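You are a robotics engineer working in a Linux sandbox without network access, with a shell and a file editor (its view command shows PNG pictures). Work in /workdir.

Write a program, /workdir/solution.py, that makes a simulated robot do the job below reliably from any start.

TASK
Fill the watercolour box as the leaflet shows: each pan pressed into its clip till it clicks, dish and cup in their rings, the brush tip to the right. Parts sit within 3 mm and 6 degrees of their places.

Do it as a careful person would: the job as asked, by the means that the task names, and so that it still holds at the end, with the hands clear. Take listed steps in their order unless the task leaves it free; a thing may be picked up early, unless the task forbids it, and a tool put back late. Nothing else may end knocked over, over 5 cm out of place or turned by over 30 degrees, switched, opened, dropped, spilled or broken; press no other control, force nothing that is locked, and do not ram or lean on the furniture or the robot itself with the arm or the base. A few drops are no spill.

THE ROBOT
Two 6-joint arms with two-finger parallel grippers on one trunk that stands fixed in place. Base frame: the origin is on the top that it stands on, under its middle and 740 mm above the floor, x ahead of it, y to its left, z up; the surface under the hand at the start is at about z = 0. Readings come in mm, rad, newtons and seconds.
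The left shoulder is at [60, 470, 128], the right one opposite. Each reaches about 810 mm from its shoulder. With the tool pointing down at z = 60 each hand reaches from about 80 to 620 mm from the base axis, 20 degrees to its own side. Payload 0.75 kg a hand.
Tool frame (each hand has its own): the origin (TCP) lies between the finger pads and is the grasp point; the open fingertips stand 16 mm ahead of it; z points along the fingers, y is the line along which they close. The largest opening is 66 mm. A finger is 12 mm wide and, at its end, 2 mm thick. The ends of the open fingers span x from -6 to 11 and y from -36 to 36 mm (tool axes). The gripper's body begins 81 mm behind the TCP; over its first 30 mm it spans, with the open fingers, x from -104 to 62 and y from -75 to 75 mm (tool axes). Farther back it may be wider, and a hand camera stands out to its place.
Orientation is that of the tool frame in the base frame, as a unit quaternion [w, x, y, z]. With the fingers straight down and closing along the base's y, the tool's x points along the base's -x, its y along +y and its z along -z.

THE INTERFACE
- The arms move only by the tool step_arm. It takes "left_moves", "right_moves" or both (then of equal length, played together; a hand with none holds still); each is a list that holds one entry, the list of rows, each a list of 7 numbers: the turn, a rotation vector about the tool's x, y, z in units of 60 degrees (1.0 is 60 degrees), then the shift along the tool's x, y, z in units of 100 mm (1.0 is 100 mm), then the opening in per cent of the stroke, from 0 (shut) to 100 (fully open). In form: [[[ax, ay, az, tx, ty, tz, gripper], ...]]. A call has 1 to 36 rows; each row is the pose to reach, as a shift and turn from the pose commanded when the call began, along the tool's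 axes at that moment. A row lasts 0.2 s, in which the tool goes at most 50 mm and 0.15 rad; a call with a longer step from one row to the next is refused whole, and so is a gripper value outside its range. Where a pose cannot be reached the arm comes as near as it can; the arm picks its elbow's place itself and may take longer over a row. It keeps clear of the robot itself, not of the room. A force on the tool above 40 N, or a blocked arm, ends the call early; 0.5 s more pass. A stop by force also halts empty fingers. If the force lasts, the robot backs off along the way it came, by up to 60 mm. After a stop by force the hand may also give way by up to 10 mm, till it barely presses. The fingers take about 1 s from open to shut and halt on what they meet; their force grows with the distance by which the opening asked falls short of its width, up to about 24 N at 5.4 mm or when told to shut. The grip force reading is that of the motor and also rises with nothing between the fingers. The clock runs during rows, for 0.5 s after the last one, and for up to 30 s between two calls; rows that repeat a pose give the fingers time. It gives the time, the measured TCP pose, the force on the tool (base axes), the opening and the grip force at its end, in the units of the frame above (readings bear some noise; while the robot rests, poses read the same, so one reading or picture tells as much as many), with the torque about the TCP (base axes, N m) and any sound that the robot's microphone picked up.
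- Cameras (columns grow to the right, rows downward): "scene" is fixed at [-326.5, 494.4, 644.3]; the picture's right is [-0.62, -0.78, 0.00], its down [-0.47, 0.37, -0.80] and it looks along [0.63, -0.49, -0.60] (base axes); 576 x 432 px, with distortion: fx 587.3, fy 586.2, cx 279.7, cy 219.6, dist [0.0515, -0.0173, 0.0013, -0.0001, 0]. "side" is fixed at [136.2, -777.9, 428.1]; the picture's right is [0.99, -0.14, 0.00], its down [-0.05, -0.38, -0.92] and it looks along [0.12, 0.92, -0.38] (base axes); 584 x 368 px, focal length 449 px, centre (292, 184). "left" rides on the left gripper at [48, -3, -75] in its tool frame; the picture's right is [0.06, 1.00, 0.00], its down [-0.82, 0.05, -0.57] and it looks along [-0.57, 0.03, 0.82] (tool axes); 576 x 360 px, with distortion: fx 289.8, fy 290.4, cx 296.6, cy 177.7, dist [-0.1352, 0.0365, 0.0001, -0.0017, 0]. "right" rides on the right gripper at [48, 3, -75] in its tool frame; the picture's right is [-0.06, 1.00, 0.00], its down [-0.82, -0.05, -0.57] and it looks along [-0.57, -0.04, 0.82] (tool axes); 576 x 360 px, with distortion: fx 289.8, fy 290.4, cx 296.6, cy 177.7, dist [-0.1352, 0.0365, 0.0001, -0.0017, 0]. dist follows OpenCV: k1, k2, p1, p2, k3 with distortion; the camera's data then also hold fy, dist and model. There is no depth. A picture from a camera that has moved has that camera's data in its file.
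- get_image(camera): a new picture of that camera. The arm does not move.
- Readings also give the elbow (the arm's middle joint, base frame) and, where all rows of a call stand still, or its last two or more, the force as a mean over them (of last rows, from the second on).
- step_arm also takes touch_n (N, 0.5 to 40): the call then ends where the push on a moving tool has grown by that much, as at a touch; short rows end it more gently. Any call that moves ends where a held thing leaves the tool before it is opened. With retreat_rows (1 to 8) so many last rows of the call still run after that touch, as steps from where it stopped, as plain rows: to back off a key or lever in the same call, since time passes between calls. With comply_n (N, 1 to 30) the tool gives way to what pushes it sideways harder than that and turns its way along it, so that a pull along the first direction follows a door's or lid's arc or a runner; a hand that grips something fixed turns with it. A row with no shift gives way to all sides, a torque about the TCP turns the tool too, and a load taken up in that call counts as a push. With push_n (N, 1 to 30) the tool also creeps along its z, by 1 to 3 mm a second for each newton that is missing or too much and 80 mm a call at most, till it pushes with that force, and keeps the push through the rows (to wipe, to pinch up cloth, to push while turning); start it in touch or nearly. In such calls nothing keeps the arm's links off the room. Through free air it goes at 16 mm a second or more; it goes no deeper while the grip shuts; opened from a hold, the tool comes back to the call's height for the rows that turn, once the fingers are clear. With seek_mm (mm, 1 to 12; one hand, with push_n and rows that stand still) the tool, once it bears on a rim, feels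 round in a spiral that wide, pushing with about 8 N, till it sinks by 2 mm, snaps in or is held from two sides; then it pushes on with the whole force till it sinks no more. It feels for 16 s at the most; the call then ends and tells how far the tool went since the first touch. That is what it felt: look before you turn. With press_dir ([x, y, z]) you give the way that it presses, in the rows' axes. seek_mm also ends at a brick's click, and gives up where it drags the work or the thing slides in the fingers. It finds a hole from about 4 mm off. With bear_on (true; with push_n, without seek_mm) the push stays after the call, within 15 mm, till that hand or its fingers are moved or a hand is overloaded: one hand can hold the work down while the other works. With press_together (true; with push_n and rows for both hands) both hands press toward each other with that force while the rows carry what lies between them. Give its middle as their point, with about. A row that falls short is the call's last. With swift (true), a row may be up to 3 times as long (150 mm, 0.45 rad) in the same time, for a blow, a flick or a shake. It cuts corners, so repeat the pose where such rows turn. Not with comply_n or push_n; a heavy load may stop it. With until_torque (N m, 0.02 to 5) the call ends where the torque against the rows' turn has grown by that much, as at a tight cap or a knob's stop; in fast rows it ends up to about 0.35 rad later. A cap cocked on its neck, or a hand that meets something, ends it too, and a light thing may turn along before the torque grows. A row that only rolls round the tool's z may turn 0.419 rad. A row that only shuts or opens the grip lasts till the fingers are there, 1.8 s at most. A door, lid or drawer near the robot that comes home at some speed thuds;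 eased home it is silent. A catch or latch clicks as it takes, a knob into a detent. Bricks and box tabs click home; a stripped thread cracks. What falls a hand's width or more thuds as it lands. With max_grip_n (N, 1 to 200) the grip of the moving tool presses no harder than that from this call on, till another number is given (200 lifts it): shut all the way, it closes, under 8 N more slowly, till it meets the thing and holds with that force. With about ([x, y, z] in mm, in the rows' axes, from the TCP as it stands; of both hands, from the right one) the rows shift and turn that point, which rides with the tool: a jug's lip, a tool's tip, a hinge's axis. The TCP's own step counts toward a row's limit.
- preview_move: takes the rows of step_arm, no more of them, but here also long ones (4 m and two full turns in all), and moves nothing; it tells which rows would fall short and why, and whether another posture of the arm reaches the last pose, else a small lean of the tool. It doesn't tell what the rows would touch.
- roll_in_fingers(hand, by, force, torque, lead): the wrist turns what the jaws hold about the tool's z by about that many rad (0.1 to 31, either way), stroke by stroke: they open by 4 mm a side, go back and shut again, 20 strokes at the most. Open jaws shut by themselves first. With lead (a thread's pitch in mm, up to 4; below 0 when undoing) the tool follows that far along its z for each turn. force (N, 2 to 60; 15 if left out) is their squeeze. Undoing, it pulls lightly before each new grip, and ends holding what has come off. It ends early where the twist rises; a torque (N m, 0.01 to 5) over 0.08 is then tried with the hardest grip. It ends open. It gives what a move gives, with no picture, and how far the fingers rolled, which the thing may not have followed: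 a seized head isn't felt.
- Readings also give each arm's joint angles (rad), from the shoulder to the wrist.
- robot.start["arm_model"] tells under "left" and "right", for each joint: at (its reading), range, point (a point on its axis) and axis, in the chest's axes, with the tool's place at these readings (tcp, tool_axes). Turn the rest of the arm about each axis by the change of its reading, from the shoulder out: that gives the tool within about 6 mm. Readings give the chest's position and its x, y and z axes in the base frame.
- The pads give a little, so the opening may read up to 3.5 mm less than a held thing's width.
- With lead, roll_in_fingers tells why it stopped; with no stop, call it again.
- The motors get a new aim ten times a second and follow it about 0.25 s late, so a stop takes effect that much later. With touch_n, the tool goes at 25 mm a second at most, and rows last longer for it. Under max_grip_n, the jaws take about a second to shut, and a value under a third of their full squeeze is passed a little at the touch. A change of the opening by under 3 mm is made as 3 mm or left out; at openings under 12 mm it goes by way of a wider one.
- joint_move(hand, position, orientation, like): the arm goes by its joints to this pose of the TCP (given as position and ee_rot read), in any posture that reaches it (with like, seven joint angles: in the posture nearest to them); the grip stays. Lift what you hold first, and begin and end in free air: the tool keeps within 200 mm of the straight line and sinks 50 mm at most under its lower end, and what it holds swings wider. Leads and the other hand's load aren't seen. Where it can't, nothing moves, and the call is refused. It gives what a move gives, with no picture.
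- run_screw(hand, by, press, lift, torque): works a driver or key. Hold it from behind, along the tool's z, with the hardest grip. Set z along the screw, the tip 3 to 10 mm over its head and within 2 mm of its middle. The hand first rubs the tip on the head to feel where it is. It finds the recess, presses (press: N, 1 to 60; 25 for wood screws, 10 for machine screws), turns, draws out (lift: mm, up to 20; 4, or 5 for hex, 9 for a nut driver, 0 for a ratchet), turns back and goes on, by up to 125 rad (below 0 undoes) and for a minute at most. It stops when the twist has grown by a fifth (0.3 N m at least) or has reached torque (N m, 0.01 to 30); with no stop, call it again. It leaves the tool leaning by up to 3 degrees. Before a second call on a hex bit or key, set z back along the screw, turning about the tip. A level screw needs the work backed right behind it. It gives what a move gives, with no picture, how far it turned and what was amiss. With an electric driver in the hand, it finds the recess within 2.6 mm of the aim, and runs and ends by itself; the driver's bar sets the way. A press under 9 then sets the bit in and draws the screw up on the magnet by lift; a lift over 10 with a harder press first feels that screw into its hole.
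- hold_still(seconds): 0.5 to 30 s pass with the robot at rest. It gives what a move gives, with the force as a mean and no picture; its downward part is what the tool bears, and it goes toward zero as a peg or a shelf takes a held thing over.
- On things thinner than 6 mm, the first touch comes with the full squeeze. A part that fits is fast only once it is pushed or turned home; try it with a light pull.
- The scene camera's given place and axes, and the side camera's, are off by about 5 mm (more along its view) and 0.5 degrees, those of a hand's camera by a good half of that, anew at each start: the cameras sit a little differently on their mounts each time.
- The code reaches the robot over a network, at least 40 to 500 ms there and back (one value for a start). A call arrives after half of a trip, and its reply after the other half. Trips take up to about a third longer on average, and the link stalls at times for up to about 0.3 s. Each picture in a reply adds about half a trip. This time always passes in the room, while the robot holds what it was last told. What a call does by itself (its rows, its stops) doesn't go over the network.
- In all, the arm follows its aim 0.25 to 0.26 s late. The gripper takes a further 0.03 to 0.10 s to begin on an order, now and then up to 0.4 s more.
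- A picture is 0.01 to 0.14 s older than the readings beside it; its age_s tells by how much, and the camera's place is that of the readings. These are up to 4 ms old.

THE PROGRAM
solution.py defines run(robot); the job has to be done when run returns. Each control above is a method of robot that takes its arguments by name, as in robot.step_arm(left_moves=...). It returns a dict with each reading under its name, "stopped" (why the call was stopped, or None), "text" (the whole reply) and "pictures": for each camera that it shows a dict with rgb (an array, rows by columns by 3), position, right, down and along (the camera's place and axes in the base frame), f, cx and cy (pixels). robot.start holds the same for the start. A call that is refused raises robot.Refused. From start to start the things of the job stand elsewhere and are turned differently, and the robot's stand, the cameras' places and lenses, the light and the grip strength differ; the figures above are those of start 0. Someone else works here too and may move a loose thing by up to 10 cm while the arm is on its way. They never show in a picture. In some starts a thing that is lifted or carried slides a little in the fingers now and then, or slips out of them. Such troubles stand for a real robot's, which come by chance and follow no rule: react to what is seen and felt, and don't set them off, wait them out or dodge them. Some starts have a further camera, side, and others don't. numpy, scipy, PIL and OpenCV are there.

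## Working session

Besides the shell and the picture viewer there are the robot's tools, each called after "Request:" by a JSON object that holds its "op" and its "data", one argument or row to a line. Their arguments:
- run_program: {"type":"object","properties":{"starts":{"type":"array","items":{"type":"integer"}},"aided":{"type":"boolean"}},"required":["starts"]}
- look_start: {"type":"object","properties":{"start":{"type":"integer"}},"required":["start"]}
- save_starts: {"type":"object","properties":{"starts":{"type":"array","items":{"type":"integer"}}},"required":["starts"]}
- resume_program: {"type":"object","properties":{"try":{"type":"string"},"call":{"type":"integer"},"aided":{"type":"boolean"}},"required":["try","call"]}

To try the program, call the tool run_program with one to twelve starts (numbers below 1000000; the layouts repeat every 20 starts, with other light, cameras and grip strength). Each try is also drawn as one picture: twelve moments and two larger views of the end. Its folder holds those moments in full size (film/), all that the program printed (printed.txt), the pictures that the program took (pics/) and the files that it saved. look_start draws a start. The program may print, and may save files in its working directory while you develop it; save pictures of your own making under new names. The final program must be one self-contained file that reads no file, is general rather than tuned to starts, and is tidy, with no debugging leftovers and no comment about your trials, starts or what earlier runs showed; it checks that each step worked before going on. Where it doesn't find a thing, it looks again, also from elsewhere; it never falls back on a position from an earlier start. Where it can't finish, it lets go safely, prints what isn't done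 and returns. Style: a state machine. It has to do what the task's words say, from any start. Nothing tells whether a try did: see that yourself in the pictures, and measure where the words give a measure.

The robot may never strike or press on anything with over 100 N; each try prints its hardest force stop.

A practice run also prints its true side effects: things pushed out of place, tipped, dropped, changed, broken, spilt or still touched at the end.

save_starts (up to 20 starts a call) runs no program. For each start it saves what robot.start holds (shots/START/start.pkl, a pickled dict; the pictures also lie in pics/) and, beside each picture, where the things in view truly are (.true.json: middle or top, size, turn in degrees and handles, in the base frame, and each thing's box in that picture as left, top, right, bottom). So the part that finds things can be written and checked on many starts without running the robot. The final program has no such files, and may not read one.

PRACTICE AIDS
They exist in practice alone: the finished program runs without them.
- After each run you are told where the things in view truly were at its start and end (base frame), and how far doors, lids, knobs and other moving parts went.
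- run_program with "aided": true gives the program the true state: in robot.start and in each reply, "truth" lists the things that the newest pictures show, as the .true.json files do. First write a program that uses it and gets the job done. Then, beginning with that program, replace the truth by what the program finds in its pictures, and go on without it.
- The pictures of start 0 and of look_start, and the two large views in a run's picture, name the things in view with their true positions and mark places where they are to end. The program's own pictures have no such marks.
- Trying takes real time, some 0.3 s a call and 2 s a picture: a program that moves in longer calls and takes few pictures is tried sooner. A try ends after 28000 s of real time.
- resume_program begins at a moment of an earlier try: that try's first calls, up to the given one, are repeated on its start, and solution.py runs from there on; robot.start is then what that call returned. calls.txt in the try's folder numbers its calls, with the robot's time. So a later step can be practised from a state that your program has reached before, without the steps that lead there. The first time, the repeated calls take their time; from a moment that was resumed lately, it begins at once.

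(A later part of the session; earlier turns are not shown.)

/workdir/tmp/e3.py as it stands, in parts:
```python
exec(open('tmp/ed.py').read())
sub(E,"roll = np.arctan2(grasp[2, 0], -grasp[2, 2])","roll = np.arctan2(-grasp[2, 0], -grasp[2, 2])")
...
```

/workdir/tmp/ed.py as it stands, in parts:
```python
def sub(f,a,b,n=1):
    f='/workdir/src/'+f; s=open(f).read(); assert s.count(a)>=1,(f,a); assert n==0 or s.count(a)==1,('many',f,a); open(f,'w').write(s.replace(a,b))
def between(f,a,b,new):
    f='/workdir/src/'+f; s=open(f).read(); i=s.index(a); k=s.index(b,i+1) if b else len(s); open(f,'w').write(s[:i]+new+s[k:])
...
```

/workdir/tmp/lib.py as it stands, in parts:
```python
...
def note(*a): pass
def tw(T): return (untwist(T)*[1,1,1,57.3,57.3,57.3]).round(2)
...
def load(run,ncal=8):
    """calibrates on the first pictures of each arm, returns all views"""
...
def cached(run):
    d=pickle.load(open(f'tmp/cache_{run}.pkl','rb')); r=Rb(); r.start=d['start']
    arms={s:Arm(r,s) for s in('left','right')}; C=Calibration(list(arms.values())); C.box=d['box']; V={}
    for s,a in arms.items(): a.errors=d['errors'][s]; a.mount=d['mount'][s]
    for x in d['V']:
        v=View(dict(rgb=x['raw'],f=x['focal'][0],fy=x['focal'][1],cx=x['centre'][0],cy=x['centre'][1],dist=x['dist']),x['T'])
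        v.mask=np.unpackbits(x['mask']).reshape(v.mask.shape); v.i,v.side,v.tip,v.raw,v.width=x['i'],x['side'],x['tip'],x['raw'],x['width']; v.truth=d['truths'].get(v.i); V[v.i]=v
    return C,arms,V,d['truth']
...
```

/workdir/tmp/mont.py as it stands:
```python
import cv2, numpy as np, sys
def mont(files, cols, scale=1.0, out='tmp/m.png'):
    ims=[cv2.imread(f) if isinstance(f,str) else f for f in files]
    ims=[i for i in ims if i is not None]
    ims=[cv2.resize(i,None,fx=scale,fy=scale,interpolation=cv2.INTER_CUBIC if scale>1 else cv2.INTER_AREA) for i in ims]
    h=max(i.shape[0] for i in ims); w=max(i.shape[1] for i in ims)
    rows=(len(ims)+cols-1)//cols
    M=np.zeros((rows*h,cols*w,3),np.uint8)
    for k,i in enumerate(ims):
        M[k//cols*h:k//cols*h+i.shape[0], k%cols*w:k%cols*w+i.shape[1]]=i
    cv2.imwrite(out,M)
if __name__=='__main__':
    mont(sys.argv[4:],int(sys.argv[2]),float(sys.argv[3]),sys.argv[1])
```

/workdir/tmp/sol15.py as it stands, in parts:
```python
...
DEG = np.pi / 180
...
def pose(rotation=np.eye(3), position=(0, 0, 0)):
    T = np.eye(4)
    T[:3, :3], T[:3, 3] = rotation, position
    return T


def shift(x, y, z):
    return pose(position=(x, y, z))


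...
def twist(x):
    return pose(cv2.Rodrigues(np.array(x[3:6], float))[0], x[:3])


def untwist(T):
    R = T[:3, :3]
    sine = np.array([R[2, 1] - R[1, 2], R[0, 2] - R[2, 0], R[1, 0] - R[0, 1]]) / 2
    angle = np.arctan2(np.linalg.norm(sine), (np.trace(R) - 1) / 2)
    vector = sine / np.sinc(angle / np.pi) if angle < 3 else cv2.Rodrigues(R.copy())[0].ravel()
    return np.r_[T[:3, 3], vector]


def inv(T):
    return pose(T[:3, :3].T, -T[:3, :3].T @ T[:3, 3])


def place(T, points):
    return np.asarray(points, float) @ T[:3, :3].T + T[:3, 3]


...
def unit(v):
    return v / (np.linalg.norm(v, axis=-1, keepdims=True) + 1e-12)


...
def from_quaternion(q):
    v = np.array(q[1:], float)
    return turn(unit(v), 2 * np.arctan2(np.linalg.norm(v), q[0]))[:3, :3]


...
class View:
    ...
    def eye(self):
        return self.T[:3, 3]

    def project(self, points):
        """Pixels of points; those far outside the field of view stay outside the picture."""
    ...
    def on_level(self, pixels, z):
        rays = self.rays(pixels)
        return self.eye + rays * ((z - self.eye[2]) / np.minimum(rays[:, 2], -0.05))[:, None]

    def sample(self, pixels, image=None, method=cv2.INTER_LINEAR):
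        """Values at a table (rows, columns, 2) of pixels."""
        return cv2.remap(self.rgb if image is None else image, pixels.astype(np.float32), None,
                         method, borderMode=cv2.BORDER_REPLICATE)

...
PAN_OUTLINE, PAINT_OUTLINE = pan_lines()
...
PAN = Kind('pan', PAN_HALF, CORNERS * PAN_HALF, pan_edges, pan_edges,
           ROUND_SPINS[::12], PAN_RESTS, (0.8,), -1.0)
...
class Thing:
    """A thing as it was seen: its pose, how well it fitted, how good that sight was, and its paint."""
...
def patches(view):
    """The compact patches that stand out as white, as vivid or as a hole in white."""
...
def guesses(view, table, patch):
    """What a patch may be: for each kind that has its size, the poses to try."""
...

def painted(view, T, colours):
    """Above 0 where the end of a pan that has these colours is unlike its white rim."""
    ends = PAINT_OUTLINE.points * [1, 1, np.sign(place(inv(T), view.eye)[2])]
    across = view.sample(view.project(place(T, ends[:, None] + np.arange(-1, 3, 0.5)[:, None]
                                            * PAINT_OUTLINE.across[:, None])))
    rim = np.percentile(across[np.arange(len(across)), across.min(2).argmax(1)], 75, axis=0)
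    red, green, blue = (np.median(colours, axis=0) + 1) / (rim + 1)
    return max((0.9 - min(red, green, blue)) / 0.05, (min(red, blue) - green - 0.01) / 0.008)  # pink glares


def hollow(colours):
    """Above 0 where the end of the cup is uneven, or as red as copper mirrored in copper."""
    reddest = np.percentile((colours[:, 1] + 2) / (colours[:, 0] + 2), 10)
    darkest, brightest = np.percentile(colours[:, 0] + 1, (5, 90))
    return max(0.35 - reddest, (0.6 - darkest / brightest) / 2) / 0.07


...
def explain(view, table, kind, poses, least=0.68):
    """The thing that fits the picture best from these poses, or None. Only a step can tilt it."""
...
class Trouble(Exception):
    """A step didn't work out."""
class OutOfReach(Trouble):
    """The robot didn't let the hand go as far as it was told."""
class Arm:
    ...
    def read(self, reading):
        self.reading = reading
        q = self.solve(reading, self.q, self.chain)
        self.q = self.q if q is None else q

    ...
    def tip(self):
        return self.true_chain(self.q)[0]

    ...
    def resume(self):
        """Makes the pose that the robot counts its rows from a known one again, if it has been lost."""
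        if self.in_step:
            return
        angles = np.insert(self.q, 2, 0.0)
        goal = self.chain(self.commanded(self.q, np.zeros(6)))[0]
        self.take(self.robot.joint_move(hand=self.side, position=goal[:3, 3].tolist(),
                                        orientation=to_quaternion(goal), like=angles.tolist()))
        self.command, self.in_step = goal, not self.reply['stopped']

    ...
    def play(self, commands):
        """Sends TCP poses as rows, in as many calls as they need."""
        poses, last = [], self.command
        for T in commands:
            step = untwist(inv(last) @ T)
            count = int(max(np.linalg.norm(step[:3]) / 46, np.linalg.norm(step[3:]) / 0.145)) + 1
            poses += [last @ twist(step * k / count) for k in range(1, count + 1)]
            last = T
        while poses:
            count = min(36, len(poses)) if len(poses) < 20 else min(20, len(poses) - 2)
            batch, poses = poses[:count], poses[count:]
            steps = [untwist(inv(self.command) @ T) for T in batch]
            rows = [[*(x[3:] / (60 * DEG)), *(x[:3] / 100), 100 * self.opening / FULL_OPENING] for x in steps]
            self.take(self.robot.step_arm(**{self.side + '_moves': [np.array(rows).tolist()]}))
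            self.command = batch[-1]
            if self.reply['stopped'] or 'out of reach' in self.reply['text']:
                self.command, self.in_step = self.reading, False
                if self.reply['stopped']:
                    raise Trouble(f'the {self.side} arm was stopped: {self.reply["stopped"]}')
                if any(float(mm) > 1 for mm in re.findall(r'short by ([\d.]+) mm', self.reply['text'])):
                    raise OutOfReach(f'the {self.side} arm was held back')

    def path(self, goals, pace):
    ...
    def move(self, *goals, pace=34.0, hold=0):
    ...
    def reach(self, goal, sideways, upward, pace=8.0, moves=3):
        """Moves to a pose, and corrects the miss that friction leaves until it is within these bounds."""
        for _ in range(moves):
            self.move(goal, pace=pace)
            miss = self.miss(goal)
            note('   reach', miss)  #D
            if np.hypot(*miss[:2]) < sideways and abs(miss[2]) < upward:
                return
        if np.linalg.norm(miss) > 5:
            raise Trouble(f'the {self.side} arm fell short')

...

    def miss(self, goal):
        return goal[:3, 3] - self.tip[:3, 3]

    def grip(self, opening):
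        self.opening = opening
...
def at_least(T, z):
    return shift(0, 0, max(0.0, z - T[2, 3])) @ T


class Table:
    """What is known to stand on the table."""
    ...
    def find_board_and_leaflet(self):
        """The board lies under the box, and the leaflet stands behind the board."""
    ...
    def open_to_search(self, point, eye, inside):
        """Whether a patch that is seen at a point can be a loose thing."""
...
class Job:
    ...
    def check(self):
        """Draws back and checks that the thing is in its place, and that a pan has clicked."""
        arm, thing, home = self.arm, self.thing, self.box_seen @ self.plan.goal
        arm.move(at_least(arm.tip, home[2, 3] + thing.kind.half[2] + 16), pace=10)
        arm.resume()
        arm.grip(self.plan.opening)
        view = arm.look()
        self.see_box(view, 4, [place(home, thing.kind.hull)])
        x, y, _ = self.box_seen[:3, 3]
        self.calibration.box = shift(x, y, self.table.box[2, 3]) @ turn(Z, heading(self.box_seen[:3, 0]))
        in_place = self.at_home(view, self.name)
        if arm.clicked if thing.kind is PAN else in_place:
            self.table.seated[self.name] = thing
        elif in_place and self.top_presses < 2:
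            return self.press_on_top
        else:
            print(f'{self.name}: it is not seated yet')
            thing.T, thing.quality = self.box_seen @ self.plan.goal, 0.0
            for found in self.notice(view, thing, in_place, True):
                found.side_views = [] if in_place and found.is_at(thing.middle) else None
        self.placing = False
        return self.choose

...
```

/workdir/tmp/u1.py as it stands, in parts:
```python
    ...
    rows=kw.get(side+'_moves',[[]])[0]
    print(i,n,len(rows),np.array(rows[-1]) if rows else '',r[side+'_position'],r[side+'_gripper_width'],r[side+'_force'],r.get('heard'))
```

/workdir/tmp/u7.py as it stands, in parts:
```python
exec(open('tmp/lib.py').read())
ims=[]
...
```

```bash
cd /workdir && export OMP_NUM_THREADS=1 OPENBLAS_NUM_THREADS=1 && cat > tmp/u8.py <<'E'
exec(open('tmp/lib.py').read())
import glob
for f in ['runs/015_start%d/log.pkl'%k for k in (8,13,17)]:
    st,log=pickle.load(open(f,'rb')); cmd={}
    chk=[int(l[1:].split()[0]) for l in open(f.replace('log.pkl','dbg.txt')) if '== check' in l]
    rd=lambda r,s: pose(from_quaternion(r[s+'_ee_rot']),r[s+'_position'])
    step=lambda x: twist(np.r_[np.array(x[3:6])*100,np.array(x[:3])*60*DEG])
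    for i,(n,kw,r) in enumerate(log):
        if isinstance(r,tuple): continue
        if n=='joint_move': cmd[kw['hand']]=pose(from_quaternion(kw['orientation']),kw['position'])
        if n=='step_arm':
            s=list(kw)[0][:-6]; cmd[s]=cmd[s]@step(kw[s+'_moves'][0][-1]) if s in cmd else np.eye(4)
            if i+1 in chk and s=='left' and log[i+1][0]=='step_arm':
                x=log[i+1][1][s+'_moves'][0][-1]; r2=log[i+1][2]
                B=cmd[s]@step(x); m=rd(r2,s); rot=lambda A,B:(untwist(inv(A)@B)[3:]/DEG).round(1)
                print(f[9:17],i+1,'EVENT' if 'out of reach' in r['text'] else '     ','at release',(rd(r,s)-cmd[s])[:3,3].round(),rot(cmd[s],rd(r,s)),'F',r[s+'_force'][2],'after',(m-B)[:3,3].round(),rot(B,m),'rise',round((m-rd(r,s))[2,3]))
E
python3 tmp/u8.py; python3 - <<'E'
import pickle
st,log=pickle.load(open('/workdir/runs/015_start8/log.pkl','rb')); print(log[101][2]['text'])
E
```

```text
start8/l 76 EVENT at release [ 4. -4.  9.] [0.8 1.2 0.2] F -0.1 after [ -4.   5. -19.] [0.2 0.9 0.3] rise 12
start8/l 102 EVENT at release [ 3. -5. 10.] [ 0.6  1.6 -0.1] F -0.1 after [ -4.   6. -19.] [ 0.2  0.9 -0.1] rise 9
start8/l 134 EVENT at release [ 1. -8. 13.] [0.8 2.  0.3] F -0.1 after [ -5.   5. -22.] [0.3 1.1 0.3] rise 5
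start8/l 142       at release [ 6. -7. 19.] [1.3 2.5 0.1] F 19.2 after [ -3.   5. -25.] [-1.5 -2.5  0. ] rise 11
start8/l 182 EVENT at release [ 3. -5. 10.] [0.8 1.5 0.1] F 0.4 after [ -2.   5. -19.] [0.7 0.9 0.1] rise 12
start8/l 221 EVENT at release [ 2. -4.  9.] [0.5 1.2 0.5] F 0.8 after [ -2.   4. -21.] [0.4 0.7 0.3] rise 11
start8/l 242 EVENT at release [ 2. -5. 11.] [0.7 1.5 0.4] F -0.5 after [ -2.   5. -23.] [0.7 0.7 0.2] rise 6
start8/l 564       at release [-2. -2.  8.] [-0.2 -0.  -0. ] F 15.1 after [ -2.   3. -20.] [ 1.2  2.3 -0.1] rise 22
start8/l 585 EVENT at release [ 2. -4.  9.] [0.7 1.3 0.1] F -0.4 after [ -2.   6. -19.] [ 0.4  0.7 -0.1] rise 12
start8/l 662 EVENT at release [ 1. -5. 10.] [ 0.7  1.6 -0.1] F 0.5 after [ -5.   6. -22.] [ 0.   0.7 -0.1] rise 10
start8/l 694 EVENT at release [ 2. -5. 10.] [0.7 1.5 0.2] F 0.0 after [ -4.   6. -22.] [0.  1.  0.3] rise 8
start13/ 71       at release [ 6. -5.  8.] [ 1.2  1.5 -0.2] F 11.8 after [ -3.   6. -23.] [-1.8 -2.3 -0.3] rise 19
start13/ 92 EVENT at release [ 3. -5.  9.] [0.8 1.4 0.1] F -0.4 after [ -3.   5. -20.] [ 0.3  0.8 -0.1] rise 14
start13/ 111       at release [-0. -5.  9.] [0.5 1.2 0.4] F 13.5 after [ -4.   6. -26.] [-1.6 -2.6 -0.3] rise 16
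start13/ 220       at release [ 0. -4.  6.] [0.4 1.  0.2] F 10.1 after [ -4.   6. -28.] [-1.9 -2.6 -0.1] rise 19
start13/ 242 EVENT at release [ 1. -4.  8.] [ 0.3  1.2 -0. ] F -0.7 after [ -3.   5. -26.] [-0.   0.6 -0.3] rise 14
start13/ 265 EVENT at release [ 4. -5.  8.] [0.9 1.2 0.1] F 0.7 after [ -1.   4. -15.] [ 0.7  0.9 -0.1] rise 14
start13/ 289 EVENT at release [ 3. -5.  8.] [0.7 1.3 0.1] F -0.4 after [ -3.   6. -18.] [0.2 0.8 0.1] rise 11
start13/ 311 EVENT at release [ 2. -5.  9.] [0.6 1.4 0. ] F 1.0 after [ -2.   4. -18.] [0.2 1.  0.2] rise 10
start13/ 332       at release [-1. -5.  8.] [0.4 1.3 0.2] F 12.7 after [ -3.   8. -25.] [-1.3 -2.6 -0.2] rise 14
start13/ 354       at release [ 4. -4.  8.] [ 0.6  1.6 -0.2] F 9.2 after [ -3.   7. -28.] [-1.2 -2.7 -0.2] rise 16
start17/ 73       at release [ 2. -1.  5.] [-0.6 -0.2 -0.1] F 0.3 after [ -4.   6. -20.] [1.2 2.3 0.4] rise 16
start17/ 93       at release [ 1. -1.  5.] [-0.4 -0.1  0. ] F -0.2 after [ -3.   6. -21.] [1.3 2.5 0.4] rise 17
start17/ 119 EVENT at release [ 4. -6.  8.] [1.  1.4 0.1] F 0.4 after [ -3.   4. -16.] [0.6 1.2 0. ] rise 16
start17/ 141 EVENT at release [ 3. -6.  9.] [0.9 1.4 0.3] F -0.4 after [ -3.   5. -17.] [0.5 0.9 0.4] rise 14
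start17/ 172 EVENT at release [ 2. -5.  8.] [0.6 1.4 0. ] F 1.1 after [ -3.   6. -21.] [0.3 0.5 0.5] rise 11
start17/ 192       at release [ 1. -0.  6.] [-0.2 -0.2  0.1] F -1.1 after [ -2.   5. -17.] [1.  2.6 0. ] rise 16
start17/ 230       at release [-2. -0.  4.] [-0.   0.3  0.2] F 12.9 after [ -2.   5. -21.] [ 1.1  2.8 -0. ] rise 14
start17/ 251       at release [-3. -1.  5.] [0.1 0.3 0.2] F 13.6 after [ -2.   6. -20.] [0.9 2.7 0.1] rise 20
start17/ 273       at release [-1. -1.  6.] [-0.4 -0.4 -0.1] F 1.7 after [ -2.   5. -22.] [0.9 2.9 0.4] rise 18
start17/ 281       at release [ 2. -3. 14.] [-0.8 -1.4 -0.1] F 17.6 after [ -3.   8. -20.] [ 0.9  2.6 -0.2] rise 15
start17/ 300 EVENT at release [ 2. -6.  9.] [0.7 1.5 0.2] F 0.5 after [ -2.   4. -19.] [0.6 1.  0.4] rise 15
clock: 196.5
left_position: [340.6, 25.5, 38.2]
left_ee_rot: [-0.126, -0.694, 0.699, -0.114]
left_force: [-1.6, 0.6, -0.1]
left_mean force: [-0.76, 0.6, 0.29]
left_ft_torque: [0.02, -0.01, 0.02]
left_gripper_width: 37.8
left_grip_force: 0.0
left_joint angles: [0.925, 0.529, 0.0, 1.494, 0.286, 0.874, 2.332]
left_elbow: [182.0, 308.0, 357.0]
left hand out of reach, approached as far as the arm can: row 1 (row 1: the arm can't take that pose from this posture; short by 0.0 mm and 0.052 rad)
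right_position: [245.3, -431.0, 215.5]
right_ee_rot: [-0.026, -0.019, 0.999, -0.022]
right_force: [-0.8, -0.1, -0.6]
right_mean force: [-0.08, 0.11, -0.11]
right_ft_torque: [0.0, 0.02, 0.0]
right_gripper_width: 66.0
right_grip_force: 0.0
right_joint angles: [0.243, -0.524, 0.0, 2.105, -0.033, 1.621, 0.202]
right_elbow: [-36.1, -494.0, 418.0]
left joints allow a turn about the tool's z of: [5.411, -0.698]
chest position: [0.1, -0.0, 128.1]
chest axes: [[1.0, 0.0, 0.0], [0.0, 1.0, 0.0], [0.0, 0.0, 1.0]]
```

```bash
cd /workdir && export OMP_NUM_THREADS=1 OPENBLAS_NUM_THREADS=1 && cp -r src src_old4 && cat > tmp/e16.py <<'E'
exec(open('tmp/ed.py').read())
between(D,'def painted(view, T, colours):','def hollow(','''def painted(view, T, colours):
    """Above 0 where the end of a pan that has these colours is darker than its rim, tinted or a pale pink."""
    ends = PAINT_OUTLINE.points * [1, 1, np.sign(place(inv(T), view.eye)[2])]
    across = view.sample(view.project(place(T, ends[:, None] + np.arange(-1, 2, 0.5)[:, None]
                                            * PAINT_OUTLINE.across[:, None])))
    middle, rim = np.median(colours, axis=0) + 1, across[np.arange(len(across)), across.min(2).argmax(1)] + 1
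    red, green, blue = tint = middle / np.percentile(rim, 75, axis=0)
    return max((0.8 - min(middle / np.median(rim, axis=0))) / 0.05, (0.67 - min(tint) / max(tint)) / 0.05,
               (min(red, blue) - green - 0.01) / 0.008)


''')
sub(C,'''            if self.reply['stopped'] or 'out of reach' in self.reply['text']:
                self.command, self.in_step = self.reading, False
                if self.reply['stopped']:
                    raise Trouble(f'the {self.side} arm was stopped: {self.reply["stopped"]}')
                if any(float(mm) > 1 for mm in re.findall(r'short by ([\\d.]+) mm', self.reply['text'])):
                    raise OutOfReach(f'the {self.side} arm was held back')
''','''            stopped, text = self.reply['stopped'], self.reply['text']
            self.in_step = self.in_step and not stopped and 'out of reach' not in text
            if stopped or any(float(mm) > 1 for mm in re.findall(r'short by ([\\d.]+) mm', text)):
                self.command = self.reading
                if stopped:
                    raise Trouble(f'the {self.side} arm was stopped: {stopped}')
                raise OutOfReach(f'the {self.side} arm was held back')
''')
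sub(C,'''        for _ in range(moves):
            self.move(goal, pace=pace)
            miss = self.miss(goal)
            note('   reach', miss)  #D
            if np.hypot(*miss[:2]) < sideways and abs(miss[2]) < upward:
                return
''','''        aim, miss = goal, np.zeros(3)
        for _ in range(moves):
            self.move(aim, pace=pace)
            self.resume()
            before, miss = miss, goal[:3, 3] - self.tip[:3, 3]
            note('   reach', miss)  #D
            if np.hypot(*miss[:2]) < sideways and abs(miss[2]) < upward:
                return
            aim = shift(*0.8 * np.median([np.zeros(3), before, miss], axis=0)) @ aim  # what two misses share
''')
sub(C,'''    def miss(self, goal):
        return goal[:3, 3] - self.tip[:3, 3]

''','')
sub(F,'''        arm.move(at_least(arm.tip, home[2, 3] + thing.kind.half[2] + 16), pace=10)
        arm.resume()
''','''        arm.reach(at_least(arm.tip, home[2, 3] + thing.kind.half[2] + 18), 12, 9, pace=10, moves=4)
''')
E
cat tmp/ed.py; python3 tmp/e16.py; grep -n "\.miss(" src/*.py
cat > tmp/u9.py <<'E'
exec(open('tmp/lib.py').read())
C,arms,V,truth=cached('015_start8'); tb=Table(C); tb.views=[v for i,v in V.items() if i<=56][2:]; tb.find_board_and_leaflet()
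for n in 'yellow orange red pink violet teal green'.split(): tb.seated[n]=Thing(PAN,np.eye(4))
for i in (608,610,613,640):
    v=V[i]
    for p in patches(v):
        pt=v.on_level([p.pixel],22.)[0]
        if np.hypot(*(pt[:2]-[266,-19]))<16:
            print(i,p.look,round(p.length),round(p.width),tb.open_to_search(pt,v.eye,True),round(unit(v.eye-pt)[2],2),end=' ')
            for k,poses in guesses(v,tb,p):
                t=explain(v,tb,k,poses,0.1); print(k.name,t and (tw(t.T),round(t.score,2)),end=' ')
            print()
E
python3 tmp/u9.py
```

```text
def sub(f,a,b,n=1):
    f='/workdir/src/'+f; s=open(f).read(); assert s.count(a)>=1,(f,a); assert n==0 or s.count(a)==1,('many',f,a); open(f,'w').write(s.replace(a,b))
def between(f,a,b,new):
    f='/workdir/src/'+f; s=open(f).read(); i=s.index(a); k=s.index(b,i+1) if b else len(s); open(f,'w').write(s[:i]+new+s[k:])
A,B,C,D,E,F='a_core.py','b_models.py','c_arm.py','d_things.py','e_plan.py','f_job.py'
608 vivid 27 12 True 0.99 pan (array([261.55, -20.11,  22.25,   0.  ,   0.  , 104.82]), np.float64(0.65)) 
608 hole 29 14 True 0.99 pan (array([261.55, -20.11,  22.25,   0.  ,   0.  , 104.82]), np.float64(0.65)) 
610 vivid 36 6 False 0.59 
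613 vivid 31 10 True 0.9 
613 hole 5 5 True 0.94 
640 vivid 27 13 True 0.97 pan (array([266.35, -19.14,  26.29, -29.99, -39.06,  99.13]), np.float64(0.97)) 
640 hole 30 16 True 0.97 pan (array([266.35, -19.14,  26.28, -30.  , -39.08,  99.14]), np.float64(0.97)) 
```

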